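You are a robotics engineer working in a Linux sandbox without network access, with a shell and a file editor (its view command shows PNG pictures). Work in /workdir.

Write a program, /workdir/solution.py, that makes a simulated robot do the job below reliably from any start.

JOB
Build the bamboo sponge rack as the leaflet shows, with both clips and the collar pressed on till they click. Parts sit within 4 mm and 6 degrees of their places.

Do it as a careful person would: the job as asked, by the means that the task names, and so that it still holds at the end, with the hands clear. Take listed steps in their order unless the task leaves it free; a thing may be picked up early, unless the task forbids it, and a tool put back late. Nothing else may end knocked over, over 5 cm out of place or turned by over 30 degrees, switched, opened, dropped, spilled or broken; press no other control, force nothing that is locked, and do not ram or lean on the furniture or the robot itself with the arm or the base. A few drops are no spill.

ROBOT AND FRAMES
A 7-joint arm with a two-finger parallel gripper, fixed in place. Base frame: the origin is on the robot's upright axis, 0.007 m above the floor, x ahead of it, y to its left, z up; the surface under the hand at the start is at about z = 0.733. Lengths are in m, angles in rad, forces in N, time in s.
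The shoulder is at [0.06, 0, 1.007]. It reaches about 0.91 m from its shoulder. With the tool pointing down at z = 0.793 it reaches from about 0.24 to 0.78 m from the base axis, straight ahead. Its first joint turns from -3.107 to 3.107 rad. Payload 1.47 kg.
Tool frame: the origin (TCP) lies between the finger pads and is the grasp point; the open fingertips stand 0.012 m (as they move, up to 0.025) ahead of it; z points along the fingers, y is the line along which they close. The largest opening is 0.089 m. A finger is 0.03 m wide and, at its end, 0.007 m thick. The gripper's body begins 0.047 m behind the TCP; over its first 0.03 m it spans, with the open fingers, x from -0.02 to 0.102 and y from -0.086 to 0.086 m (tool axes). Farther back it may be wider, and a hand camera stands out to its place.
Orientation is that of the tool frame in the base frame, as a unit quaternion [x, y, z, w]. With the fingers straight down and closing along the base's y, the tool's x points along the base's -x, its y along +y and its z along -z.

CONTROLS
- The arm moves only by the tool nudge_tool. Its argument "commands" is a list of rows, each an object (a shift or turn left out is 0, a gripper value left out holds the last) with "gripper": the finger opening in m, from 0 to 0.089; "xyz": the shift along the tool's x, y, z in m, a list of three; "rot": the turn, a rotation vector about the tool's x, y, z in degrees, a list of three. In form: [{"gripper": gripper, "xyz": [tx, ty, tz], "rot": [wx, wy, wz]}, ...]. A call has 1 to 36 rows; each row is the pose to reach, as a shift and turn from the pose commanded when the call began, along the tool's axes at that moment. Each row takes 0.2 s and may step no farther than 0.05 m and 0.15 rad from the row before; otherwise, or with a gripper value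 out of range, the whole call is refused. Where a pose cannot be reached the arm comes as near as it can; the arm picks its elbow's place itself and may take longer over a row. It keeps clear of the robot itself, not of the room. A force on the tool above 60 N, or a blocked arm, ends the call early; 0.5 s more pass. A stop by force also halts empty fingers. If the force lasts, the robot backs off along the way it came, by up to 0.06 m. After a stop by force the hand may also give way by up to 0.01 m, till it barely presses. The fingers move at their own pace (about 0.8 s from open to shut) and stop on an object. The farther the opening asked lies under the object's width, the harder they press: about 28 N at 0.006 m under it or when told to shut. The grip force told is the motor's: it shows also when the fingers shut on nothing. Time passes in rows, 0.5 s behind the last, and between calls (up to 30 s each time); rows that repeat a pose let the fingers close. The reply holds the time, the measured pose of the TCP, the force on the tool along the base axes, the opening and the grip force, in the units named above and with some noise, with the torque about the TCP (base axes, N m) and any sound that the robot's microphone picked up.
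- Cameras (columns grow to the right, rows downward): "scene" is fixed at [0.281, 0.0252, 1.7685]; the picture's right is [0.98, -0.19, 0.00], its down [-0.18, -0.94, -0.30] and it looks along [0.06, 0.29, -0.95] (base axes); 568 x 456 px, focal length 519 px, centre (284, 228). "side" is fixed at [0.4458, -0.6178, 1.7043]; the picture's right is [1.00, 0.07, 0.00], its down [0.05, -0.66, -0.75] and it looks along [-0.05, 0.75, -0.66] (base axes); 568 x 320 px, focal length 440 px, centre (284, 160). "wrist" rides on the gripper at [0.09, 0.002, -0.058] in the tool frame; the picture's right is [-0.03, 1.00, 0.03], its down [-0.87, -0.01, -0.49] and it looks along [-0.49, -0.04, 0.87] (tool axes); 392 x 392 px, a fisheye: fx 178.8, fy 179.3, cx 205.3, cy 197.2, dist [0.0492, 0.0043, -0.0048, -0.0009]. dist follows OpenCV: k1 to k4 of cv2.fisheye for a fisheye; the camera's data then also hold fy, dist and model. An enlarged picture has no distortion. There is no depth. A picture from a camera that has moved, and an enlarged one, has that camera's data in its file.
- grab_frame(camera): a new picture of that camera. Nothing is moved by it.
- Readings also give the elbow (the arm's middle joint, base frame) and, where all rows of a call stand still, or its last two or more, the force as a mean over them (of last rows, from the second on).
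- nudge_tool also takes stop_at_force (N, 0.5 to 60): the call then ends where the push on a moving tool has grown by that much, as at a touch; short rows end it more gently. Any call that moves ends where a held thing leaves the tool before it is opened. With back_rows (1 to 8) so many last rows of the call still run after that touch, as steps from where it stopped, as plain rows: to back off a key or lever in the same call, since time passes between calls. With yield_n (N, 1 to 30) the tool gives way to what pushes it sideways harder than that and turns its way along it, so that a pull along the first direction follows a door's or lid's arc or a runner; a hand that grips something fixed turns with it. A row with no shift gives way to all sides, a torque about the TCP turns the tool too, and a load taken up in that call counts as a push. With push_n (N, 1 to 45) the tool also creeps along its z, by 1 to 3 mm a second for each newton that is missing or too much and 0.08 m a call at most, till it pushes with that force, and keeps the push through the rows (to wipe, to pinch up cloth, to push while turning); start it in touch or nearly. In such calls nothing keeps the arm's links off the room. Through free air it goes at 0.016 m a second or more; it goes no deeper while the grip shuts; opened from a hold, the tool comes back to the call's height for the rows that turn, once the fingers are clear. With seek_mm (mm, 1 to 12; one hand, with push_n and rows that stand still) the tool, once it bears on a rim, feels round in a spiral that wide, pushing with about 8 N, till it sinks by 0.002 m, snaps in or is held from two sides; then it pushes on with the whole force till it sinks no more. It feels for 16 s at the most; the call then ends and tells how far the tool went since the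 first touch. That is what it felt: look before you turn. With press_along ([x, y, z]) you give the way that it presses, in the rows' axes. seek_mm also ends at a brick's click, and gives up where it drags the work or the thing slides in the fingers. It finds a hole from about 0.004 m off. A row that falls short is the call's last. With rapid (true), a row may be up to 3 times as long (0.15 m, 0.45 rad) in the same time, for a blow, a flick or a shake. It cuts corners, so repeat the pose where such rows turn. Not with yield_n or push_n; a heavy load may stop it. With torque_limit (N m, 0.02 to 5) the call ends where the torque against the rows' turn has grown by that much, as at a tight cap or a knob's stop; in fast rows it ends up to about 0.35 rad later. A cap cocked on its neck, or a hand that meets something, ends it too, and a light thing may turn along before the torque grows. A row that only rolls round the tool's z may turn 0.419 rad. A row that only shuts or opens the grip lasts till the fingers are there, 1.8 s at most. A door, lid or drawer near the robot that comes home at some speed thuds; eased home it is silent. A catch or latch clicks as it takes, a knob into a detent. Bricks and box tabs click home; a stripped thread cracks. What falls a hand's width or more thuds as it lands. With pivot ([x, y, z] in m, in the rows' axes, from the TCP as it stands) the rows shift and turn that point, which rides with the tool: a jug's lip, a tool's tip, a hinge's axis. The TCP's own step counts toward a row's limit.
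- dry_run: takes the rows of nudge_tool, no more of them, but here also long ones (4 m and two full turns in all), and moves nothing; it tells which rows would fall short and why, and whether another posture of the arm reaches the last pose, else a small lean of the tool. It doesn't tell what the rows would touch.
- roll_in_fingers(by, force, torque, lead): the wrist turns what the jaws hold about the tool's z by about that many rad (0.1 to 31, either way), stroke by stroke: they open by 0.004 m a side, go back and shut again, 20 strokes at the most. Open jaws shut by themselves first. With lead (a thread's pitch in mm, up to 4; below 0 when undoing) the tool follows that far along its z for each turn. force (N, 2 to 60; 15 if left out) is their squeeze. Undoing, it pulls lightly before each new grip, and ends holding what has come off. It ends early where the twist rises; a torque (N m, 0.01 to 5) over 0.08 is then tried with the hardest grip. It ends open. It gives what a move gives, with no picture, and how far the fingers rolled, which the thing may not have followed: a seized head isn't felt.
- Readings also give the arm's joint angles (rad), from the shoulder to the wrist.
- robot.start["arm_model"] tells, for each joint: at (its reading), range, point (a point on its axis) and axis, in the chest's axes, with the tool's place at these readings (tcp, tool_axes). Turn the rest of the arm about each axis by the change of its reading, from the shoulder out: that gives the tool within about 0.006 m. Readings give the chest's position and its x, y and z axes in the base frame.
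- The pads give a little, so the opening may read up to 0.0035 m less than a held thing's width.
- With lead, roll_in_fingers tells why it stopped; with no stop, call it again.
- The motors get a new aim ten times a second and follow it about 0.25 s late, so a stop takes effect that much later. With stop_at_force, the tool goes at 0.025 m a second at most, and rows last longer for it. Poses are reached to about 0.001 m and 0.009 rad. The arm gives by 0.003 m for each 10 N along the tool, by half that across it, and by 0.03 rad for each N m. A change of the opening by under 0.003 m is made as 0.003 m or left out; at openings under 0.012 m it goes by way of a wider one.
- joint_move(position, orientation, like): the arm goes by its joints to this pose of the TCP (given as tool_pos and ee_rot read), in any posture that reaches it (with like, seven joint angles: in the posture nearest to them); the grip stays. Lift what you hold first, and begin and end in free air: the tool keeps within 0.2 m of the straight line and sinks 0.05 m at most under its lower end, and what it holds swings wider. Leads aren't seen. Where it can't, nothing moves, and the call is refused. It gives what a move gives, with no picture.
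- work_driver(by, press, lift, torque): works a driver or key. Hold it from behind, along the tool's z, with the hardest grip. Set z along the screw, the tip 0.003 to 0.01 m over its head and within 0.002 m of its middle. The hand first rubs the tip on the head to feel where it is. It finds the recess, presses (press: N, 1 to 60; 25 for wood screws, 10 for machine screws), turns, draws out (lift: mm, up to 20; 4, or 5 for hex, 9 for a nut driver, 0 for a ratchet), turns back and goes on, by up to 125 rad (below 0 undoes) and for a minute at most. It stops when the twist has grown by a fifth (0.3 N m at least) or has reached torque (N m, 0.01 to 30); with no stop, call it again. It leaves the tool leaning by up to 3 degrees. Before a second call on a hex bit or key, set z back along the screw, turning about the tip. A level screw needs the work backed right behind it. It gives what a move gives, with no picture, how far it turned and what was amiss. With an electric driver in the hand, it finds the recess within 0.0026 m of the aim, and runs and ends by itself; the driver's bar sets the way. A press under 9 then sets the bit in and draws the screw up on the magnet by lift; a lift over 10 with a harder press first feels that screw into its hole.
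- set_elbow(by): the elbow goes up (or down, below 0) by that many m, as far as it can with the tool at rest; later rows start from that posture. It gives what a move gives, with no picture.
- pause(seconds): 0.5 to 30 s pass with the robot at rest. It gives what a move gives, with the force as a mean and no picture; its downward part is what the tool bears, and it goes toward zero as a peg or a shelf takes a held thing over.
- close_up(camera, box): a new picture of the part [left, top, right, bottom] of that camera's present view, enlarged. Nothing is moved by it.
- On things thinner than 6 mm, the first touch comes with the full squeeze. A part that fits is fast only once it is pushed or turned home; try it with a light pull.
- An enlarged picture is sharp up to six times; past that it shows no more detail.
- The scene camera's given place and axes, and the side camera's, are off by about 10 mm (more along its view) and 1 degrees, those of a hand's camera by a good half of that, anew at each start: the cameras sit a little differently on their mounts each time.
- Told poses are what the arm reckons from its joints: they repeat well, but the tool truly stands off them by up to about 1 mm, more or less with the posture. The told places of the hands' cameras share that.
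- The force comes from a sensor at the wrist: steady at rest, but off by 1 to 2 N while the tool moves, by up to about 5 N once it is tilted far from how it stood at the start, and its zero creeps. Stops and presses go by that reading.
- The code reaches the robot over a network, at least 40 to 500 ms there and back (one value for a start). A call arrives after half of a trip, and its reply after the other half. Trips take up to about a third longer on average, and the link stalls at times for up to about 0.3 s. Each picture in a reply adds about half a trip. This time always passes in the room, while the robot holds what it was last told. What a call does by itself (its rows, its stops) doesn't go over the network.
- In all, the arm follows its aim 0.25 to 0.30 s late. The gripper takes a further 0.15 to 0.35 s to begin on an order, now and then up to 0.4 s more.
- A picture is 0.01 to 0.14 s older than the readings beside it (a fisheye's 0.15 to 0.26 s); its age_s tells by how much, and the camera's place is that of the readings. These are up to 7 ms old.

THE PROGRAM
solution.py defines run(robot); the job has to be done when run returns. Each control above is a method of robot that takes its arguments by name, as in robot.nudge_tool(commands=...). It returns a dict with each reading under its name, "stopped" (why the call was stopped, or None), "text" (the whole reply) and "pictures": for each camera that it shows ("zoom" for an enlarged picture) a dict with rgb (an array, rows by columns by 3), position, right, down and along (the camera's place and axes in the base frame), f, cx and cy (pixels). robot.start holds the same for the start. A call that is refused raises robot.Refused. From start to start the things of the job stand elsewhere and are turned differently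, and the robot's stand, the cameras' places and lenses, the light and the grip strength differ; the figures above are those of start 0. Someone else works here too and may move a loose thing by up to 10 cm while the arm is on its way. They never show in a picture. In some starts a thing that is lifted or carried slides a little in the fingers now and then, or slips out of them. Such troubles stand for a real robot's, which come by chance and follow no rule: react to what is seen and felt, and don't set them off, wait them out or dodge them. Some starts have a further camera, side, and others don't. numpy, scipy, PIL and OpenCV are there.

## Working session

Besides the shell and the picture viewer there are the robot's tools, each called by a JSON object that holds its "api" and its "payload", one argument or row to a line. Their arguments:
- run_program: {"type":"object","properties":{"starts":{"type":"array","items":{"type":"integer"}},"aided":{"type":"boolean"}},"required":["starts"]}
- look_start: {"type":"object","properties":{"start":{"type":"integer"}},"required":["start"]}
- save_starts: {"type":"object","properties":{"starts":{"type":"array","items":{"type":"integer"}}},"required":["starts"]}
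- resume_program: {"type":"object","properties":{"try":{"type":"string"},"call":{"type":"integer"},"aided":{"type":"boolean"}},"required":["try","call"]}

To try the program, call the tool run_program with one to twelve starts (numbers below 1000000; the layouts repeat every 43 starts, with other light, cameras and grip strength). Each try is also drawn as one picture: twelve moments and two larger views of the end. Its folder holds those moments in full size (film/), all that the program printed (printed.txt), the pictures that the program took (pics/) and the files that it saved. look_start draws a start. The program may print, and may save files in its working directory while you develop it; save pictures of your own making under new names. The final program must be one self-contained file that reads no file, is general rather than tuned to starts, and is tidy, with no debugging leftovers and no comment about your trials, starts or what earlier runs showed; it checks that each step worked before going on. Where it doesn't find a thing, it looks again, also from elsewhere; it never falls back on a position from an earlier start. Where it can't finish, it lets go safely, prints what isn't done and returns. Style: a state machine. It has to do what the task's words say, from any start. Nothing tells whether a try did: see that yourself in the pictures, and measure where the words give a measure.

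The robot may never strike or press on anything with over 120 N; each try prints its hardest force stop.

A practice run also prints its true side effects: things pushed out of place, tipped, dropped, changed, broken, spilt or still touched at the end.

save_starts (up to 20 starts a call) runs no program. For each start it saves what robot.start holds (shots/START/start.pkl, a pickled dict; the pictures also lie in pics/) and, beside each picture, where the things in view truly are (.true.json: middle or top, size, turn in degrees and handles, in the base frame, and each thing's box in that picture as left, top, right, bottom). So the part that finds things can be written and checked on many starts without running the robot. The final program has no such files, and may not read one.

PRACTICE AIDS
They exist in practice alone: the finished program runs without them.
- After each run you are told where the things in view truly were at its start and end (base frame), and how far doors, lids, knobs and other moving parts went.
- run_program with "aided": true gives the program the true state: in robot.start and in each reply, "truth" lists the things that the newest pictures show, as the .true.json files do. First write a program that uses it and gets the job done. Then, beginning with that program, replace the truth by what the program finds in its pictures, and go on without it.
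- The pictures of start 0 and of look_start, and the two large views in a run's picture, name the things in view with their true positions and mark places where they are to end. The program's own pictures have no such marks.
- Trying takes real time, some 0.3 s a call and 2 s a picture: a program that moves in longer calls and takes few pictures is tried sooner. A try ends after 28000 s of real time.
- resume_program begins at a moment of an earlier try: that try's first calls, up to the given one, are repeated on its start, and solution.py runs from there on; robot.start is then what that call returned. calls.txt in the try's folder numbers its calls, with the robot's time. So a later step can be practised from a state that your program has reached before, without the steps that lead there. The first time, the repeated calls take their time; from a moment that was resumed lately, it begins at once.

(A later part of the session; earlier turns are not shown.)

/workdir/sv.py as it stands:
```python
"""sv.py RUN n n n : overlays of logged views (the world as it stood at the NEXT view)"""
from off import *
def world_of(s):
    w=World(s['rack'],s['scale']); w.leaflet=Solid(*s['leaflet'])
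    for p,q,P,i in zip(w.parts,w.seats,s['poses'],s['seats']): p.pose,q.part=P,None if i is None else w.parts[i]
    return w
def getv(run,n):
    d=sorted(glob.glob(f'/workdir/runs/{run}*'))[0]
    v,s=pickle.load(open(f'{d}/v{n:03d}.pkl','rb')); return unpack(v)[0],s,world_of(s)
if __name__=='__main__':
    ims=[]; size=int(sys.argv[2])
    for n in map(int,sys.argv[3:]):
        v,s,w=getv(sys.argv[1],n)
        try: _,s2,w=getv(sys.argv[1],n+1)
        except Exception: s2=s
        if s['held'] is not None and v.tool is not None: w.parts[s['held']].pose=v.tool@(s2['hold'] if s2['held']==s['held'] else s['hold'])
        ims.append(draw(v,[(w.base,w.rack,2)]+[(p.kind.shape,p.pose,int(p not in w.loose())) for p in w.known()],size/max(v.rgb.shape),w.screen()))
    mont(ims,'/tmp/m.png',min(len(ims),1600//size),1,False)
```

{"api": "run_program", "payload": {
  "starts": [2,11,13,17,19,16]
}}

```text
start 2: the program ran to its end; ended at 1489 s after 954 calls; force stops 0; side effects: none; picture: runs/023_start2/film.png
truly, at the start (base frame, m): end panel middle [0.616, 0.335, 0.813], turned 131.0 degrees; end panel middle [0.647, 0.3, 0.813], turned 131.0 degrees; slat middle [0.342, 0.579, 0.758], turned -139.0 degrees; slat middle [0.316, 0.609, 0.758], turned -139.0 degrees; slat middle [0.291, 0.639, 0.758], turned -139.0 degrees; slat middle [0.224, 0.756, 0.747], turned 47.0 degrees; cloth rail middle [0.281, 0.735, 0.755], turned 40.0 degrees; brush holder middle [0.715, 0.266, 0.792], turned 180.0 degrees; scourer holder middle [0.676, 0.16, 0.768], turned 45.0 degrees; rail clip middle [0.605, 0.445, 0.756], turned -97.0 degrees; rail clip middle [0.453, 0.261, 0.756], turned 167.0 degrees; brush collar middle [0.487, 0.186, 0.753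], turned -18.0 degrees
truly, at the end (base frame, m): end panel middle [0.478, 0.41, 0.826], turned -49.0 degrees; end panel middle [0.374, 0.53, 0.826], turned -49.0 degrees; slat middle [0.379, 0.43, 0.803], turned 131.0 degrees; slat middle [0.419, 0.463, 0.803], turned 131.0 degrees; slat middle [0.438, 0.481, 0.803], turned 131.0 degrees; slat middle [0.399, 0.447, 0.803], turned -49.0 degrees; cloth rail middle [0.467, 0.506, 0.878], turned -49.0 degrees; brush holder middle [0.551, 0.386, 0.805], turned -129.0 degrees; scourer holder middle [0.49, 0.333, 0.781], turned 79.0 degrees; rail clip middle [0.415, 0.566, 0.893], turned -49.0 degrees; rail clip middle [0.519, 0.446, 0.893], turned 131.0 degrees; brush collar middle [0.551, 0.386, 0.851], turned 77.0 degrees
Could not bring it over its goal: practice drop.
Could not line it up with its seat and let it in: the end panel is not to be made out in the fingers.
Could not bring it over its goal: practice drop.
Could not take the part and lift it: the fingers missed the cloth rail.
Could not take the part and lift it: the fingers missed the cloth rail.
Could not take the part and lift it: the cloth rail did not come up.
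Could not take the part and lift it: the fingers missed the cloth rail.
real 1549 troubles 5 open 0

start 11: the program ran to its end; ended at 1956 s after 1570 calls; force stops 0; side effects: rack clip0 is still touched; picture: runs/023_start11/film.png
truly, at the start (base frame, m): end panel middle [0.624, 0.343, 0.817], turned 141.0 degrees; end panel middle [0.661, 0.313, 0.817], turned 141.0 degrees; slat middle [0.307, 0.537, 0.761], turned -129.0 degrees; slat middle [0.276, 0.562, 0.761], turned -129.0 degrees; slat middle [0.149, 0.682, 0.75], turned 62.0 degrees; slat middle [0.214, 0.612, 0.761], turned -129.0 degrees; cloth rail middle [0.182, 0.638, 0.759], turned -129.0 degrees; brush holder middle [0.561, 0.477, 0.796], turned -37.0 degrees; scourer holder middle [0.746, 0.336, 0.771], turned 81.0 degrees; rail clip middle [0.52, 0.525, 0.758], turned -77.0 degrees; rail clip middle [0.685, 0.205, 0.758], turned -120.0 degrees; brush collar middle [0.665, 0.152, 0.759], turned 95.0 degrees; rack base middle [0.445, 0.414, 0.766], turned -39.0 degrees; rack parts board middle [0.451, 0.422, 0.753], turned -39.0 degrees
truly, at the end (base frame, m): end panel middle [0.35, 0.491, 0.83], turned -39.0 degrees; end panel middle [0.476, 0.39, 0.83], turned -39.0 degrees; slat middle [0.391, 0.412, 0.807], turned 141.0 degrees; slat middle [0.408, 0.433, 0.807], turned 141.0 degrees; slat middle [0.424, 0.454, 0.807], turned 141.0 degrees; slat middle [0.375, 0.392, 0.807], turned 141.0 degrees; cloth rail middle [0.449, 0.484, 0.882], turned 141.0 degrees; brush holder middle [0.561, 0.477, 0.796], turned -37.0 degrees; scourer holder middle [0.746, 0.336, 0.771], turned 81.0 degrees; rail clip middle [0.511, 0.433, 0.916], turned 146.0 degrees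; rail clip middle [0.386, 0.534, 0.898], turned -39.0 degrees; brush collar middle [0.665, 0.152, 0.759], turned 95.0 degrees; rack base middle [0.445, 0.414, 0.766], turned -39.0 degrees; rack parts board middle [0.45, 0.422, 0.753], turned -39.0 degrees; rack leaflet middle [0.73, 0.562, 0.872], turned -40.0 degrees
Could not bring it over its goal: practice drop.
Could not bring it over its goal: practice drop.
Could not let go and draw back: the arm was held up.
Could not let go and draw back: the arm was held up.
Could not bring it over its goal: practice drop.
Could not line it up with its seat and let it in: the rail clip does not go in.
Could not line it up with its seat and let it in: the rail clip does not go in.
Could not line it up with its seat and let it in: the rail clip does not go in.
Could not line it up with its seat and let it in: the rail clip does not go in.
Could not line it up with its seat and let it in: the rail clip does not go in.
Could not line it up with its seat and let it in: the rail clip does not go in.
real 2322 troubles 8 open 4

start 13: the program ran to its end; ended at 238 s after 172 calls; force stops 0; side effects: none; picture: runs/023_start13/film.png
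truly, at the start (base frame, m): end panel middle [0.588, 0.353, 0.814], turned 141.0 degrees; end panel middle [0.633, 0.329, 0.814], turned 142.0 degrees; slat middle [0.285, 0.595, 0.759], turned -134.0 degrees; slat middle [0.256, 0.622, 0.759], turned -134.0 degrees; slat middle [0.228, 0.649, 0.759], turned -134.0 degrees; slat middle [0.113, 0.732, 0.748], turned 36.0 degrees; cloth rail middle [0.17, 0.704, 0.757], turned -134.0 degrees; brush holder middle [0.727, 0.281, 0.793], turned -14.0 degrees; scourer holder middle [0.622, 0.248, 0.769], turned 41.0 degrees; rail clip middle [0.372, 0.34, 0.756], turned -143.0 degrees; rail clip middle [0.3, 0.399, 0.756], turned -17.0 degrees; brush collar middle [0.576, 0.151, 0.757], turned 55.0 degrees; rack base middle [0.41, 0.463, 0.764], turned -44.0 degrees; rack parts board middle [0.417, 0.469, 0.751], turned -44.0 degrees
truly, at the end (base frame, m): end panel middle [0.324, 0.545, 0.827], turned -44.0 degrees; end panel middle [0.674, 0.5, 0.747], turned 46.0 degrees; slat middle [0.285, 0.595, 0.759], turned -134.0 degrees; slat middle [0.256, 0.622, 0.759], turned -134.0 degrees; slat middle [0.228, 0.649, 0.759], turned -134.0 degrees; slat middle [0.113, 0.732, 0.748], turned 36.0 degrees; cloth rail middle [0.17, 0.704, 0.757], turned -134.0 degrees; brush holder middle [0.727, 0.281, 0.793], turned -14.0 degrees; scourer holder middle [0.622, 0.247, 0.769], turned 41.0 degrees; rail clip middle [0.372, 0.34, 0.756], turned -143.0 degrees; rail clip middle [0.3, 0.399, 0.756], turned -17.0 degrees; brush collar middle [0.576, 0.151, 0.757], turned 55.0 degrees; rack base middle [0.41, 0.463, 0.764], turned -44.0 degrees; rack parts board middle [0.417, 0.469, 0.751], turned -44.0 degrees
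Could not bring it over its goal: practice drop.
Could not plan the next move: no end panel is to be had.
Could not plan the next move: no end panel is to be had.
real 350 troubles 14 open 11

start 17: the program ran to its end; ended at 2498 s after 1806 calls; force stops 0; side effects: rack collar is still touched; picture: runs/023_start17/film.png
truly, at the start (base frame, m): end panel middle [0.568, 0.332, 0.812], turned 137.0 degrees; end panel middle [0.594, 0.315, 0.812], turned 139.0 degrees; slat middle [0.244, 0.558, 0.756], turned -131.0 degrees; slat middle [0.214, 0.585, 0.756], turned -131.0 degrees; slat middle [0.183, 0.612, 0.756], turned -131.0 degrees; slat middle [0.153, 0.638, 0.756], turned -131.0 degrees; cloth rail middle [0.035, 0.666, 0.742], turned -146.0 degrees; brush holder middle [0.719, 0.287, 0.791], turned -178.0 degrees; scourer holder middle [0.595, 0.234, 0.765], turned 47.0 degrees; rail clip middle [0.513, 0.478, 0.753], turned 67.0 degrees; rail clip middle [0.45, 0.202, 0.753], turned -148.0 degrees; brush collar middle [0.529, 0.14, 0.754], turned 18.0 degrees; rack base middle [0.379, 0.428, 0.76], turned -41.0 degrees; rack parts board middle [0.385, 0.435, 0.747], turned -41.0 degrees; rack leaflet middle [0.561, 0.673, 0.866], turned -48.0 degrees
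truly, at the end (base frame, m): end panel middle [0.41, 0.402, 0.826], turned -41.0 degrees; end panel middle [0.287, 0.51, 0.826], turned -41.0 degrees; slat middle [0.306, 0.408, 0.802], turned -41.0 degrees; slat middle [0.324, 0.428, 0.802], turned 139.0 degrees; slat middle [0.342, 0.449, 0.802], turned 139.0 degrees; slat middle [0.36, 0.469, 0.802], turned 139.0 degrees; cloth rail middle [0.389, 0.495, 0.879], turned 139.0 degrees; brush holder middle [0.488, 0.389, 0.804], turned 52.0 degrees; scourer holder middle [0.433, 0.327, 0.779], turned 130.0 degrees; rail clip middle [0.447, 0.445, 0.894], turned 139.0 degrees; rail clip middle [0.324, 0.552, 0.895], turned -41.0 degrees; brush collar middle [0.486, 0.392, 0.869], turned -16.0 degrees; rack base middle [0.379, 0.428, 0.76], turned -41.0 degrees; rack parts board middle [0.385, 0.435, 0.747], turned -41.0 degrees; rack leaflet middle [0.561, 0.673, 0.866], turned -48.0 degrees
Could not bring it over its goal: practice drop.
Could not bring it over its goal: practice drop.
Could not bring it over its goal: practice drop.
Could not go over the part and look at it: the slat is no longer there.
Could not line it up with its seat and let it in: the brush collar does not go in.
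Could not line it up with its seat and let it in: the brush collar does not go in.
Could not line it up with its seat and let it in: the brush collar does not go in.
Could not line it up with its seat and let it in: the brush collar does not go in.
Could not line it up with its seat and let it in: the brush collar does not go in.
Could not line it up with its seat and let it in: the brush collar does not go in.
Could not line it up with its seat and let it in: the brush collar does not go in.
real 3426 troubles 8 open 1

start 19: the program ran to its end; ended at 391 s after 240 calls; force stops 0; side effects: none; picture: runs/023_start19/film.png
truly, at the start (base frame, m): end panel middle [0.616, 0.291, 0.824], turned 132.0 degrees; end panel middle [0.66, 0.236, 0.824], turned 134.0 degrees; slat middle [0.326, 0.544, 0.767], turned -138.0 degrees; slat middle [0.298, 0.575, 0.767], turned -138.0 degrees; slat middle [0.33, 0.637, 0.767], turned -135.0 degrees; slat middle [0.15, 0.694, 0.755], turned 25.0 degrees; cloth rail middle [0.216, 0.668, 0.764], turned -138.0 degrees; brush holder middle [0.748, 0.24, 0.802], turned -54.0 degrees; scourer holder middle [0.665, 0.15, 0.776], turned 130.0 degrees; rail clip middle [0.589, 0.407, 0.764], turned 33.0 degrees; rail clip middle [0.518, 0.191, 0.764], turned -49.0 degrees; brush collar middle [0.594, 0.122, 0.765], turned 35.0 degrees
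truly, at the end (base frame, m): end panel middle [0.362, 0.489, 0.838], turned -48.0 degrees; end panel middle [0.722, 0.343, 0.762], turned 42.0 degrees; slat middle [0.326, 0.544, 0.767], turned -138.0 degrees; slat middle [0.298, 0.575, 0.767], turned -138.0 degrees; slat middle [0.33, 0.637, 0.767], turned -135.0 degrees; slat middle [0.15, 0.694, 0.755], turned 25.0 degrees; cloth rail middle [0.216, 0.668, 0.764], turned -138.0 degrees; brush holder middle [0.25, 0.615, 0.802], turned 30.0 degrees; scourer holder middle [0.665, 0.15, 0.776], turned 130.0 degrees; rail clip middle [0.162, 0.536, 0.764], turned 60.0 degrees; rail clip middle [0.518, 0.191, 0.764], turned -49.0 degrees; brush collar middle [0.594, 0.122, 0.765], turned 35.0 degrees; rack base middle [0.445, 0.395, 0.771], turned -48.0 degrees; rack parts board middle [0.453, 0.401, 0.758], turned -48.0 degrees; rack leaflet middle [0.747, 0.574, 0.877], turned -67.0 degrees
Could not bring it over its goal: practice drop.
Could not plan the next move: no end panel is to be had.
Could not plan the next move: no end panel is to be had.
real 560 troubles 14 open 11

start 16: the program ran to its end; ended at 1312 s after 745 calls; force stops 0; side effects: none; picture: runs/023_start16/film.png
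truly, at the start (base frame, m): end panel middle [0.589, 0.332, 0.816], turned 133.0 degrees; end panel middle [0.622, 0.298, 0.816], turned 133.0 degrees; slat middle [0.217, 0.462, 0.76], turned -46.0 degrees; slat middle [0.566, 0.528, 0.743], turned 130.0 degrees; slat middle [0.177, 0.758, 0.743], turned 55.0 degrees; slat middle [0.219, 0.657, 0.76], turned -137.0 degrees; cloth rail middle [0.192, 0.686, 0.758], turned -137.0 degrees; brush holder middle [0.722, 0.253, 0.795], turned 131.0 degrees; scourer holder middle [0.677, 0.189, 0.77], turned -69.0 degrees; rail clip middle [0.375, 0.301, 0.757], turned -167.0 degrees; rail clip middle [0.494, 0.233, 0.757], turned -18.0 degrees; brush collar middle [0.562, 0.137, 0.758], turned -40.0 degrees
truly, at the end (base frame, m): end panel middle [0.449, 0.4, 0.829], turned -47.0 degrees; end panel middle [0.338, 0.517, 0.829], turned -47.0 degrees; slat middle [0.406, 0.47, 0.806], turned -47.0 degrees; slat middle [0.367, 0.433, 0.806], turned 133.0 degrees; slat middle [0.348, 0.415, 0.806], turned 133.0 degrees; slat middle [0.386, 0.452, 0.806], turned 133.0 degrees; cloth rail middle [0.434, 0.497, 0.882], turned 133.0 degrees; brush holder middle [0.524, 0.379, 0.808], turned 109.0 degrees; scourer holder middle [0.465, 0.323, 0.783], turned -143.0 degrees; rail clip middle [0.489, 0.438, 0.897], turned 133.0 degrees; rail clip middle [0.379, 0.555, 0.897], turned -47.0 degrees; brush collar middle [0.524, 0.379, 0.854], turned -17.0 degrees
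Could not take the part and lift it: the fingers met something at the slat.
Could not bring it over its goal: the arm was held up.
real 1373 troubles 2 open 0
```

```bash
cd /workdir; for a in "11 rail.clip.seat.8" "17 collar.seat.11"; do set -- $a; awk "/PLAN.*$2/{n++} n==1" runs/023_start$1/log.txt | sed 's/  */ /g; s/\[ /[/g' | awk '/== INSERT/{k++} k>2{exit} /^ view/{v=$2;next} /PLAN/{print} k>0 && /^ (locate|verify)/{print v $0} k>0 && /^ t/ && /STOP/ {print}  k>0 && /hold/{print}' | cut -c1-125; done
```

```text
 PLAN rail clip seat 8 cost 13.1 from [282.5 -113.1 8.7] to [39.9 55.6 145.4] w 44 open 54 lean [45. 45.] tcp [-23.7 0. 13. ]
 hold sure [0.7] n 81 change [-0.1 -0. 3.9][0. 0.5 0. ]
167 locate sure 0.71 n 78 off [1.3 0.6 0.2][-0.1 0.1 -0.1] part-seat [-4. -0.2 29.3][0.2 -0.7 0.1]
 hold sure [0.7] n 81 change [-0.7 0. 0.6][-0. 0.1 0. ]
168 locate sure 0.71 n 144 off [1.2 0.6 0.2][-0.1 0. -0.1] part-seat [-0.4 -0.4 12.4][-0.1 -0.3 0.1]
 t 1000.2 at [68.3 56.4 168.9] F [-0.1 0.2 0.2] w 44.4 STOP stopped in row 6: touch 
 hold sure [0.69] n 81 change [-0.4 -0. 0.2][-0.1 0.1 0.1]
169 locate sure 0.68 n 201 off [0.9 0.6 0.2][-0.1 -0.1 -0.1] part-seat [0.2 0.3 7.4][0.2 0. 0. ]
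169 verify rail clip sure 0.23/0.69 n 81 offset 7.4 off [0. 0.3 7.4][0. -0.3 -0. ]
 hold sure [0.72] n 81 change [-0.2 -0. 0.1][-0. 0.1 0. ]
170 locate sure 0.73 n 208 off [0.9 0.7 0.2][-0.1 0. -0.2] part-seat [0.3 0.1 17.6][0. -0.4 0.1]
 hold sure [0.68] n 81 change [-0.2 0. 0. ][-0. 0.1 0. ]
171 locate sure 0.71 n 214 off [0.7 0.7 0.1][-0. 0. -0.1] part-seat [0.1 0.1 12.4][-0.2 -0.1 0. ]
 t 1012.8 at [69.4 56.4 168.2] F [-0.3 0. -0.1] w 44.4 STOP stopped in row 7: touch 
 hold sure [0.69] n 81 change [-0. -0. 0.][-0. 0.2 0. ]
172 locate sure 0.73 n 199 off [0.5 0.7 -0.1][-0.1 -0.2 -0.2] part-seat [1.6 -0.5 7.5][0.1 0.3 0.1]
172 verify rail clip sure 0.21/0.69 n 81 offset 7.7 off [1.6 -0.5 7.5][0.1 0. 0.1]
 PLAN brush collar seat 11 cost 1.0 from [302.8 -119.2 8.4] to [107.5 41.1 105.2] w 49 open 65 lean [0. 0.] tcp [-0. -0. 22.6
 hold sure [0.7] n 189 change [0.7 0. 1.3][-0.2 0.1 0. ]
190 locate sure 0.55 n 315 off [0. 0.5 -0.8][-0.1 0. -0.2] part-seat [1.1 -1.7 33.4][-0. 0.4 -0. ]
 hold sure [0.68] n 187 change [0.1 -0.1 -0.1][-0.1 0. 0. ]
191 locate sure 0.55 n 600 off [0.3 0.4 -0.6][-0.1 0. -0.3] part-seat [-0.8 0.3 12.7][-0.1 0.4 -0. ]
 t 1325.0 at [107. 42.5 135.9] F [0.5 0.4 -1. ] w 48.8 STOP stopped in row 6: touch 
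 hold sure [0.66] n 189 change [0. 0. -0.1][-0. 0.2 -0. ]
192 locate sure 0.50 n 868 off [0.3 0.6 -0.7][-0.1 -0. -0.3] part-seat [-0.2 1.1 8.5][-0. 0.2 -0. ]
192 verify brush collar sure 0.19/0.66 n 189 offset 7.6 off [-0.2 1.1 8.5][-0.1 0.2 -0. ]
 hold sure [0.71] n 189 change [-0.2 -0. 0.2][-0.1 -0.1 0. ]
193 locate sure 0.48 n 899 off [0.5 0.9 -0.6][-0.1 0.1 -0.2] part-seat [-0.3 0.8 19.3][-0.2 0.2 -0. ]
 hold sure [0.67] n 187 change [0.1 -0. -0.1][0. 0.1 -0. ]
194 locate sure 0.47 n 911 off [0.7 1. -0.6][-0.1 0.1 -0.2] part-seat [0. -0.7 12.7][-0.2 0. 0. ]
 t 1338.2 at [108.1 42.8 136.1] F [0.8 0.6 -1. ] w 48.8 STOP stopped in row 6: touch 
 hold sure [0.68] n 188 change [-0.2 0. 0.1][-0. 0.5 -0. ]
195 locate sure 0.47 n 863 off [0.5 1.4 -0.9][-0. 0. -0.2] part-seat [-0.1 0.3 8.6][-0. 0.1 -0. ]
195 verify brush collar sure 0.17/0.68 n 189 offset 7.4 off [-0.1 0.3 8.6][-0.1 0.1 -0. ]
```

```bash
cd /workdir && grep -h "follow rail clip\|follow brush collar" runs/023_start11/log.txt | sed 's/  */ /g' | head -4 | cut -c1-100; grep "recheck rail clip" runs/023_start11/log.txt | sed 's/  */ /g' | head -12 | cut -c18-90; python3 sv.py 023_start17 330 188 192; cp /tmp/m.png /tmp/a.png; python3 sv.py 023_start11 330 165 169; python3 -c "
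import cv2,numpy as np
a,b=cv2.imread('/tmp/a.png'),cv2.imread('/tmp/m.png'); cv2.imwrite('/tmp/m.png',np.hstack([a,b]))"; awk "/PLAN.*collar.seat.11/{n++} n==1" runs/023_start17/log.txt | grep -A5 " t 1325.0" | sed 's/  */ /g' | cut -c1-70
```

```text
 follow brush collar sure 0.78 n 375 at [335.4 -66.3 9.3] up [-0. 0. 1.] real 53
 follow rail clip sure 0.68 n 216 at [317.8 -13.2 8. ] up [-0. 0. 1.] real 54
 follow rail clip sure 0.76 n 232 at [-10.4 133.2 7.4] up [-0. 0. 1.] real 55
 follow rail clip sure 0.00 n 240 at [ -5.5 132. 7.1] up [ 0.1 -0. 1. ] real 140
p sure 0.70 n 216 moved [-0.1 0.1 -0.2][-0.1 -0.1 -0.4]
p sure 0.00 n 240 moved [ 4.8 -1.2 -0.4][3.2 3.6 9.6]
p sure 0.71 n 216 moved [-0. 0. -0.1][ 0. -0. -0.2]
p sure 0.58 n 238 moved [-0. -0.2 0.1][-0. -0.1 -1. ]
p sure 0.75 n 103 moved [-3.5 1.4 -0.2][-0.1 -0.1 -0.6]
p sure 0.71 n 216 moved [-0. -0.1 0.2][ 0. 0. -0.1]
p sure 0.62 n 262 moved [-0.6 -0.6 1.4][ 0.3 0. -0.5]
p sure 0.71 n 103 moved [ 0. 1.6 -0.1][-0.2 -0.1 0.2]
p sure 0.71 n 216 moved [-0. 0.1 -0. ][-0. -0. -0.]
p sure 0.61 n 202 moved [-1. -0.4 1.3][-0. -0.1 0.6]
p sure 0.70 n 216 moved [ 0. 0.1 -0.1][0. 0. 0.2]
p sure 0.62 n 234 moved [-0. -0.1 0.1][-0. -0. 0.2]
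 t 1325.0 at [107. 42.5 135.9] F [ 0.5 0.4 -1. ] w 48.8 STOP stopped i
 t 1326.1 at [107. 42.6 135.9] F [ 0.5 0.4 -1.6] w 48.8 
 t 1327.8 at [107.1 42.7 135.8] F [1.1 0.4 2.8] w 48.8 
 t 1329.4 at [107.4 43.7 136. ] F [-1.1 -0.4 8.3] w 48.8 
 t 1330.9 at [107.7 43.4 136. ] F [0.6 0.4 1. ] w 48.8 
 view 192 wrist (392, 392)
```

View /tmp/m.png

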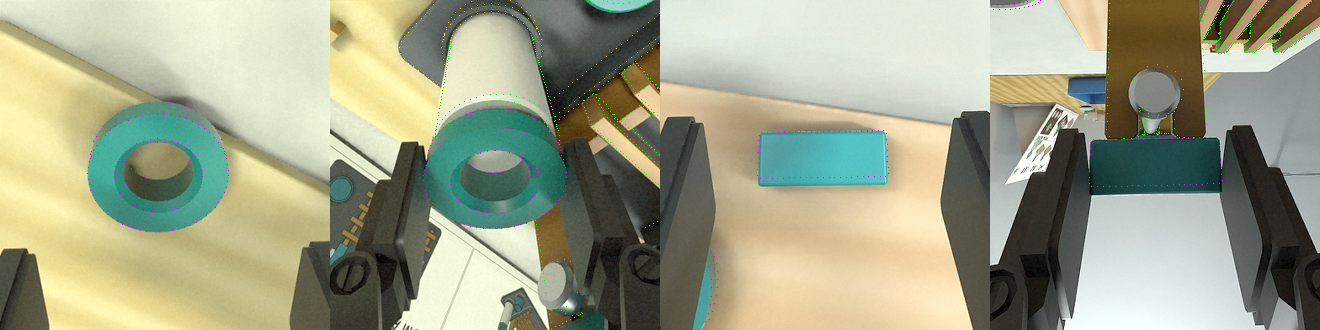

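```bash
cd /workdir && awk '/PLAN.*collar.seat.11/{n++} n>=1 && n<=3' runs/023_start17/log.txt | sed 's/[][]/ /g' | awk '/^ +t /{if($10>6) printf "(%s %s %s F %s %s %s) ",$4,$5,$6,$8,$9,$10} /PLAN/{print ""}'; echo; for r in 023_start2 023_start16 022_start3 022_start6 021_start0; do echo -n "$r: "; awk '/PLAN.*collar.seat.11/{n++} n>=1' runs/$r/log.txt | sed 's/[][]/ /g' | awk '/== /{s=$2} s=="INSERT" && /^ +t / && ($10>2 || /STOP/) {printf "(%s %s %s F%s) ",$4,$5,$6,$10} s=="INSERT" && /sits/{printf "%s ",$2}'; echo; done; grep "rail clip" runs/023_start11/log.txt | grep "PLAN\|follow" | sed 's/  */ /g' | sed -n '4,12p' | cut -c1-135
```

```text
(107.4 43.7 136. F -1.1 -0.4 8.3) (108.1 42.9 136. F -1.5 -0.7 8.4) (109.1 44.5 136. F 0.3 -0.6 8.2) (107. 43.1 135.7 F -1.4 -1.7 9.) (109.6 42. 135.9 F -1.8 -0.6 8.4) (107. 45.8 135.8 F -1.3 -0.4 8.1) (111.3 44.5 135.7 F -1.7 -0.6 8.5) (107.2 42.9 135.8 F -1.8 -1.7 9.3) 
(107.5 43. 135.7 F 0.4 0.7 7.8) (108.3 44. 135.7 F -1.5 -1. 8.7) (109.7 44.7 135.7 F -1.5 -2. 8.7) (107.4 41.9 135.5 F -1.2 -1.7 8.6) (108.5 42. 135.6 F -0.9 -1.7 8.2) (106.8 44.9 135.4 F -1.4 -1.7 8.9) (108.8 42.9 135.5 F -1.1 -0.7 8.7) (105.7 43.5 135.4 F 0.4 -0.4 8.2) 
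(108.5 44.1 135.5 F -1.4 -2.1 8.7) (108.7 43.6 135.6 F 0.6 -0.7 8.3) (110.1 44.6 135.1 F -0.4 -1.1 8.7) (105.5 41.4 135.4 F -0.6 -0.2 8.3) (110.2 43.1 135.4 F -1.3 -1.8 9.2) (107.1 44.1 135.3 F -0.9 -1.6 8.9) (110.4 43.3 135.4 F -1.4 -0.3 9.1) (106.2 43.5 135.4 F -0.1 -0.6 8.1) 
023_start2: (100.3 41.5 126.2 F4.2) (100.4 41.6 126.2 F4.) True 
023_start16: (107.6 41.1 128. F4.7) (107.6 41.2 127.9 F8.6) (107.8 41.5 128. F3.1) True 
022_start3: (104.7 41.4 126.4 F2.8) True 
022_start6: (109.2 44.2 133.9 F3.3) True 
021_start0: (110.2 43.4 131.3 F3.9) True 
 follow rail clip sure 0.73 n 189 at [317.7 -13.2 8.7] up [-0. -0. 1.] real 195
 follow rail clip sure 0.23 n 172 at [325.4 -12.1 9.1] up [-0. -0. 1.] real 195
 follow rail clip sure 0.44 n 238 at [ 9.3 129.3 8.5] up [-1. -0. 0.] real 196
 follow rail clip sure 0.44 n 72 at [287.6 137.6 7. ] up [-0.1 0.1 1. ] real 196
 follow rail clip sure 0.17 n 115 at [283.2 123. 0.4] up [0.1 0. 1. ] real 197
 follow rail clip sure 0.03 n 56 at [325.6 -65.7 -5. ] up [-0.1 -0. 1. ] real 197
 follow rail clip sure 0.45 n 238 at [ 9.2 129.3 8.5] up [-1. -0. 0.] real 198
 follow rail clip sure 0.25 n 158 at [ 15.9 126.2 11.9] up [0. 0. 1.] real 199
 follow rail clip sure 0.27 n 130 at [ 6.2 120. -8.1] up [0.1 0.1 1. ] real 199
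```

```bash
cd /workdir && cat build.sh && wc -l src/*.py && cat src/k_job.py
```

```text
#!/bin/bash
cd /workdir; cat src/*.py > solution.py
if [ "$1" = dev ]; then cat $2 >> solution.py; fi
python3 -m py_compile solution.py
   250 src/a_head.py
   257 src/b_parts.py
   161 src/c_fit.py
    67 src/d_kin.py
   222 src/e_arm.py
   198 src/f_find.py
   320 src/g_world.py
   103 src/h_move.py
   198 src/i_grasp.py
    57 src/j_gauge.py
   363 src/k_job.py
  2196 total
# ---------------------------------------------------------------------------------------- the job

class State(enum.Enum):
    """Each state is run by the method of Job that has its name, which returns the next state."""
    ORIENT = "find the base and calibrate the cameras on it"
    SURVEY = "find the loose parts"
    CHOOSE = "plan the next move"
    APPROACH = "go over the part and look at it"
    GRASP = "take the part and lift it"
    CARRY = "bring it over its goal"
    INSERT = "line it up with its seat and let it in"
    SET_DOWN = "stand it on a free spot"
    RELEASE = "let go and draw back"
    CHECK = "see that the part sits in its seat"
    PRESS = "press it till it clicks"
    INSPECT = "look over the finished rack"
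    RECOVER = "get clear after a step that failed"
    GIVE_UP = "let go safely"
    FINISH = "take the hand away and report"
    DONE = "return"


MOST_MOVES, MOST_TROUBLES = 70, 25

# The offsets in millimetres at which a part is tried in its seat, one after the other.
FEELERS = [(0, 0), (0, 0), (1.2, 1.2), (-1.2, -1.2), (1.2, -1.2), (-1.2, 1.2), (2.2, 0), (-2.2, 0)]

# A survey's rounds: the wrist camera's stations (x, y in the rack's millimetres) and its yaws there.
ROUNDS = [([(-310, 10), (0, 10), (290, 10)], (90, 60, 120, 0, 180, 30, 150)),
          ([(300, 0), (0, 0), (-300, 0)], (170, 140, 200, 10, 60)),
          ([(-420, 100), (-330, -140), (0, -120), (0, 120), (330, -140), (400, 100)], (10, 40, -20, 90, 170))]


class Job:
    """The state machine."""

    def __init__(self, robot):
        self.arm = Arm(robot)
        camera = camera_pose(self.arm.frames["scene"])
        self.middle = camera[:3, 3] + camera[:3, 2] * (ROUGH_BOARD - camera[2, 3]) / camera[2, 2]
        self.adopt(World(pose(self.middle), USUAL_SCALE))
        self.plan = self.origin = None          # the move at hand, and where its part was taken from
        self.early, self.seat_views = [], []    # parts to move before the rack hems them in; views of the seat
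        self.oriented = self.stale = False      # stale: something may have moved since the last survey
        self.moves = self.troubles = self.tries = 0

    def adopt(self, world):
        self.world, self.mover, self.planner = world, Mover(self.arm, world), Planner(self.arm, world)

    def run(self):
        state = State.ORIENT
        while state is not State.DONE:
            state = self.step(state)

    def step(self, state):
        try:
            return getattr(self, state.name.lower())()
        except (Trouble, self.arm.robot.Refused) as trouble:
            print(f"Could not {state.value}: {trouble}.")
            self.troubles += 1
            ending = {State.GIVE_UP: State.FINISH, State.FINISH: State.DONE}
            return ending.get(state, State.RECOVER if self.troubles < MOST_TROUBLES else State.GIVE_UP)

    # Looking

    def overview(self, camera, low, high, tiles):
        """Wide views of a part of the table, with their cameras corrected on the base and the board."""
        views = self.arm.look(camera, [self.world.spot(*corner) for corner in itertools.product(*zip(low, high))],
                              0.03, tiles)
        for view in views:
            self.world.register(view)
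        return views

    def look_around(self, area, stations, yaws):
        """The scene camera's view of an area, and the wrist camera's from some stations."""
        self.mover.stand_aside()
        self.follow_board()
        views = self.overview("scene", area.low, area.high, tiles=2 if area is RACK_AREA else 3)
        for station in np.array(stations):
            if self.mover.view(self.world.spot(*station), 0.36, yaws):
                views += self.overview("wrist", station - 200, station + 200, tiles=2)
        return views

    def hand_view(self, *poses):
        """A wrist view of the part at hand in some poses, and of what is around."""
        kind = self.plan.part.kind
        points = np.concatenate([carry(frame, kind.shape.corners) for frame in poses])
        views = self.arm.look("wrist", points, 0.03, tiles=2 if kind.shape.radius > 0.07 else 1)
        if not views:
            raise Trouble(f"the {kind.name} is out of the wrist camera's sight")
        return views

    def holding(self):
        return self.mover.held is not None and abs(self.arm.opening - self.plan.width + MM) < 4 * MM

    def see_hold(self, views):
        """Measures how the part sits in the fingers; they leave it free only to slide and swing between them."""
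        part, tool = self.plan.part, views[0].tool
        if not self.holding():
            raise Trouble(f"the {part.kind.name} has left the fingers")
        finds = []
        for slide, swing in ((1.2 * MM, 0.02), (5 * MM, 0.1), (10 * MM, 0.3)):
            finds.append(self.world.refit(part, tool @ self.mover.hold, views,
                                          [slide, 0.5 * MM, slide, 0.006, swing, 0.006], shifts=tool[:3, :3],
                                          turns=tool[:3, :3], pivot=tool[:3, 3], tries=int(20 * slide / MM)))
            if finds[-1].sure > 0.52:
                break
        best = max(finds[0]._replace(sure=1.1 * finds[0].sure), *finds, key=SURENESS)
        if best.sure < 0.25:
            raise Trouble(f"the {part.kind.name} is not to be made out in the fingers")
        part.pose = part.kind.nearest(best.pose, tool @ self.mover.hold)
        self.mover.hold = inverse(tool) @ part.pose

    def see_seat(self, views):
        """The pose that the part is to have in its seat, as these and the last few views show the rack."""
        part, seat = self.plan.part, self.plan.seat
        self.seat_views = self.seat_views[:1] + self.seat_views[1:][-1:] + [view.behind(part.solid) for view in views]
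        found = self.world.locate(seat, self.seat_views, part)
        if found.sure < 0.25:
            raise Trouble(f"the seat of the {part.kind.name} is not to be made out")
        return part.kind.nearest(found.pose, part.pose)

    def line_up(self):
        """The tool's pose that would put the held part in its seat, from one picture of the two."""
        views = self.hand_view(self.arm.aim @ self.mover.hold, self.plan.goal)
        self.see_hold(views)
        return self.see_seat(views) @ inverse(self.mover.hold)

    def sits(self, views):
        """Tells whether the views show the part in its seat, or ready to be pressed into it."""
        part = self.plan.part
        find, offset = self.world.compare(part, self.see_seat(views), views)
        part.pose = part.kind.nearest(find.pose, part.pose)
        return find.sure > 0.3 and offset < part.kind.play

    def follow_board(self):
        """Tells whether the board has been moved; what stands or is to stand on it has then gone along."""
        world = self.world
        views = self.arm.look("scene", carry(world.rack, world.board.corners), 0.02)
        motion = world.board_motion(views[0]) if views else None
        if motion is None:
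            return False
        if self.mover.held:
            self.plan = self.plan._replace(goal=world.taken_along(self.plan.goal, motion))
            self.origin = None if self.origin is None else world.taken_along(self.origin, motion)
        world.move_board(motion)
        self.stale = True
        return True

    def watch_tall_parts(self):
        """Notes if a part that stands in a carried one's way has been moved."""
        world = self.world
        tall = [part for part in world.loose(but=[self.plan.part]) if part.solid.corners()[:, 2].max() > world.level + 0.03]
        if tall:
            points = np.concatenate([part.solid.corners() for part in tall])
            views = self.arm.look("scene", points) + self.arm.look("wrist", points)
            for part in tall if views else ():
                world.recheck(part, views)
                self.stale |= part.pose is None

    # States

    def orient(self):
        arm = self.arm
        self.mover.stand_aside()
        view, found = sight_base(arm, self.middle)
        rise = (self.middle[2] - found[2, 3]) * along_sight(view, found)[:, 2]
        self.adopt(World(levelled(shifted(found, rise)), USUAL_SCALE))
        rack, scale, error, misfit = calibrate(gauge_base(arm, self.mover), gauge_fingers(arm))
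        if misfit > 3:
            raise Trouble("the views of the base do not agree")
        self.adopt(World(rack, scale))
        self.mover.stand_aside()
        arm.errors = {"wrist": error, "scene": scene_error(self.world, view, found)}
        behind = [self.world.spot(x, y, z) for x in (-340, 340) for y, z in ((150, 0), (460, 270))]
        self.world.find_leaflet(arm.look("scene", behind, 0, tiles=2))
        self.oriented = True
        return State.SURVEY

    def survey(self):
        world = self.world
        for effort, (stations, yaws) in enumerate(ROUNDS):
            area = WIDE_AREA if effort == 2 else WORK_AREA
            views = self.look_around(area, stations, yaws)
            if not effort:
                world.refresh(views)
            world.search(views, area)
            if len(world.known()) == len(world.parts):
                break
        self.early, self.stale = self.planner.hemmed_in(), False
        return State.CHOOSE

    def choose(self):
        seats = self.world.open_seats()
        self.plan, self.seat_views, self.tries = None, [], 0
        self.moves += 1
        if self.moves > MOST_MOVES:
            return State.GIVE_UP
        if not seats:
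            return State.INSPECT
        if self.stale:
            return State.SURVEY
        while self.early and not self.plan:
            self.plan = self.planner.to_aside(self.early.pop())
        self.plan = self.plan or self.planner.next_move(seats[0])
        if not self.plan:
            self.troubles += MOST_TROUBLES // 4
            raise Trouble(f"no {seats[0].kind.name} is to be had")
        return State.APPROACH

    def approach(self):
        plan, part = self.plan, self.plan.part
        expected = part.pose
        self.mover.travel(self.planner.hover(expected @ plan.grasp, part), opening=plan.opening)
        if self.follow_board():
            return State.CHOOSE
        self.watch_tall_parts()
        views = self.hand_view(expected)
        self.world.recheck(part, views)
        if part.pose is None:
            raise Trouble(f"the {part.kind.name} is no longer there")
        seated = plan.seat and distance(part.pose, plan.goal) < 0.01 and self.sits(views)
        self.arm.clicked = part.clicked = bool(seated) and part.clicked
        if seated:
            return State.CHECK
        self.origin = part.pose = part.kind.nearest(part.pose, expected)
        return State.GRASP if within(part.pose, expected, 4 * MM, 6) else State.CHOOSE

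    def grasp(self):
        arm, plan, part = self.arm, self.plan, self.plan.part
        tool = part.pose @ plan.grasp
        arm.move(shifted(self.planner.hover(tool, part), -0.01 * way_out(tool)))
        if not arm.glide(tool, 2 * CREEP, touch=6):
            arm.move(shifted(arm.aim, MM * Z))
            if distance(arm.aim, tool) > 4 * MM:
                raise Trouble(f"the fingers met something at the {part.kind.name}")
        arm.grip(plan.width - 0.01)
        self.mover.held, self.mover.hold = part, inverse(arm.aim) @ tool @ plan.hold
        if not self.holding():
            raise Trouble(f"the fingers missed the {part.kind.name}")
        if not arm.glide(shifted(arm.aim, 0.03 * Z), 3 * CREEP, touch=15):
            raise Trouble(f"the {part.kind.name} did not come up")
        return State.CARRY

    def carry(self):
        goal = shifted(self.plan.goal, (self.plan.part.kind.entry + 0.025) * Z)
        self.mover.travel(goal @ inverse(self.mover.hold))
        if self.follow_board():
            return State.CARRY
        return State.INSERT if self.plan.seat else State.SET_DOWN

    def insert(self):
        arm, part = self.arm, self.plan.part
        over = (part.kind.entry + 4 * MM) * Z
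        goal = self.line_up()
        for _ in range(3):
            arm.glide(shifted(goal, over), 3 * CREEP, touch=6)
            goal = self.line_up()
            if within(arm.tool, shifted(goal, over), 1.5 * MM, 1):
                break
        goal = shifted(goal, self.world.rack[:3, :2] @ FEELERS[self.tries] * MM)
        arm.move(shifted(goal, over - 2 * MM * Z), CREEP)
        arm.lower(shifted(goal, -2 * MM * Z))
        arm.press(goal[2, 3] + MM, SETTLE_FORCE)
        views = self.hand_view(arm.aim @ self.mover.hold)
        self.see_hold(views)
        if arm.clicked or self.sits(views):
            return State.RELEASE
        self.tries += 1
        arm.move(shifted(arm.aim, over), 3 * CREEP)
        if self.tries == len(FEELERS):
            raise Trouble(f"the {part.kind.name} does not go in")
        return State.INSERT

    def set_down(self):
        arm, part = self.arm, self.plan.part
        self.see_hold(self.hand_view(arm.aim @ self.mover.hold))
        goal = part.kind.nearest(self.plan.goal, part.pose) @ inverse(self.mover.hold)
        if arm.glide(shifted(goal, 0.006 * Z), 3 * CREEP, touch=5):
            arm.glide(shifted(goal, -0.02 * Z), CREEP / 2, touch=2.5)
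        return State.RELEASE

    def release(self):
        arm, part = self.arm, self.plan.part
        part.pose = arm.tool @ self.mover.hold
        if distance(arm.aim, arm.tool) > 1.5 * MM:
            arm.move(arm.tool)
        arm.grip(self.plan.width + PLAYS[-1])
        self.mover.held = None
        arm.move(self.planner.hover(arm.aim, part), 0.006)
        return State.CHECK if self.plan.seat else State.CHOOSE

    def check(self):
        part = self.plan.part
        part.clicked = self.arm.clicked
        views = self.hand_view(part.pose)
        if not part.clicked and not self.sits(views):
            raise Trouble(f"the {part.kind.name} is not in its seat")
        for seat in self.world.seats:
            if seat.part and seat.kind is part.kind and distance(seat.place, self.plan.seat.place) < 0.04:
                self.world.verify(seat, views)
                self.stale |= seat.part is None
        if part.kind.clicks and not part.clicked and part.presses < 2:
            return State.PRESS
        self.world.fill(self.plan.seat, part)
        return State.CHOOSE

    def press(self):
        arm, part = self.arm, self.plan.part
        hover = arm.aim
        arm.grip(part.kind.press_opening * self.world.scale)
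        top = part.pose[:3, 3] + (part.kind.shape.corners[:, 2].max() + fingertip(arm.opening)) * Z
        tool = pose(top, turned(hover, turn_onto(hover[:3, 2], -Z))[:3, :3])
        arm.move(shifted(tool, 0.02 * Z))
        arm.lower(shifted(tool, -3 * MM * Z))
        arm.press(tool[2, 3] - part.kind.entry, PRESS_FORCE)
        part.presses += 1
        arm.glide(shifted(tool, 0.02 * Z), 0.01)
        arm.move(hover)
        return State.CHECK

    def inspect(self):
        self.world.refresh(self.look_around(RACK_AREA, [(-60, 0), (70, 0)], ROUNDS[0][1]))
        return State.SURVEY if self.world.open_seats() else State.FINISH

    def recover(self):
        """A part that is still held goes back to where it was taken from, or else straight down."""
        plan, self.stale = self.plan, True
        if plan:
            plan.part.failures += 1
        if self.holding() and self.origin is not None:
            self.follow_board()
            self.plan, self.origin = plan._replace(goal=self.origin, seat=None), None
            self.arm.glide(shifted(self.arm.aim, 0.02 * Z), 3 * CREEP, touch=15)
            return State.CARRY
        self.let_go()
        return State.SURVEY if self.oriented else State.ORIENT

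    def let_go(self):
        arm, part = self.arm, self.mover.held
        if part:
            self.mover.held = part.pose = None
            if arm.opening > max(self.plan.width - 0.007, 0.003):
                arm.glide(shifted(arm.aim, -0.3 * Z), 2 * CREEP, touch=4)
            arm.grip(max(self.plan.opening, arm.opening + PLAYS[-1]))
        arm.glide(shifted(arm.aim, 0.03 * way_out(arm.aim)), 3 * CREEP, touch=15)

    def give_up(self):
        self.let_go()
        return State.FINISH

    def finish(self):
        for seat in self.world.seats:
            if seat.part is None:
                print(f"Not done: a {seat.kind.name} is not in its place.")
            elif seat.kind.clicks and not seat.part.clicked:
                print(f"Not sure: a {seat.kind.name} is in its place, but was not heard to click.")
        self.mover.stand_aside()
        return State.DONE


def run(robot):
    Job(robot).run()
```

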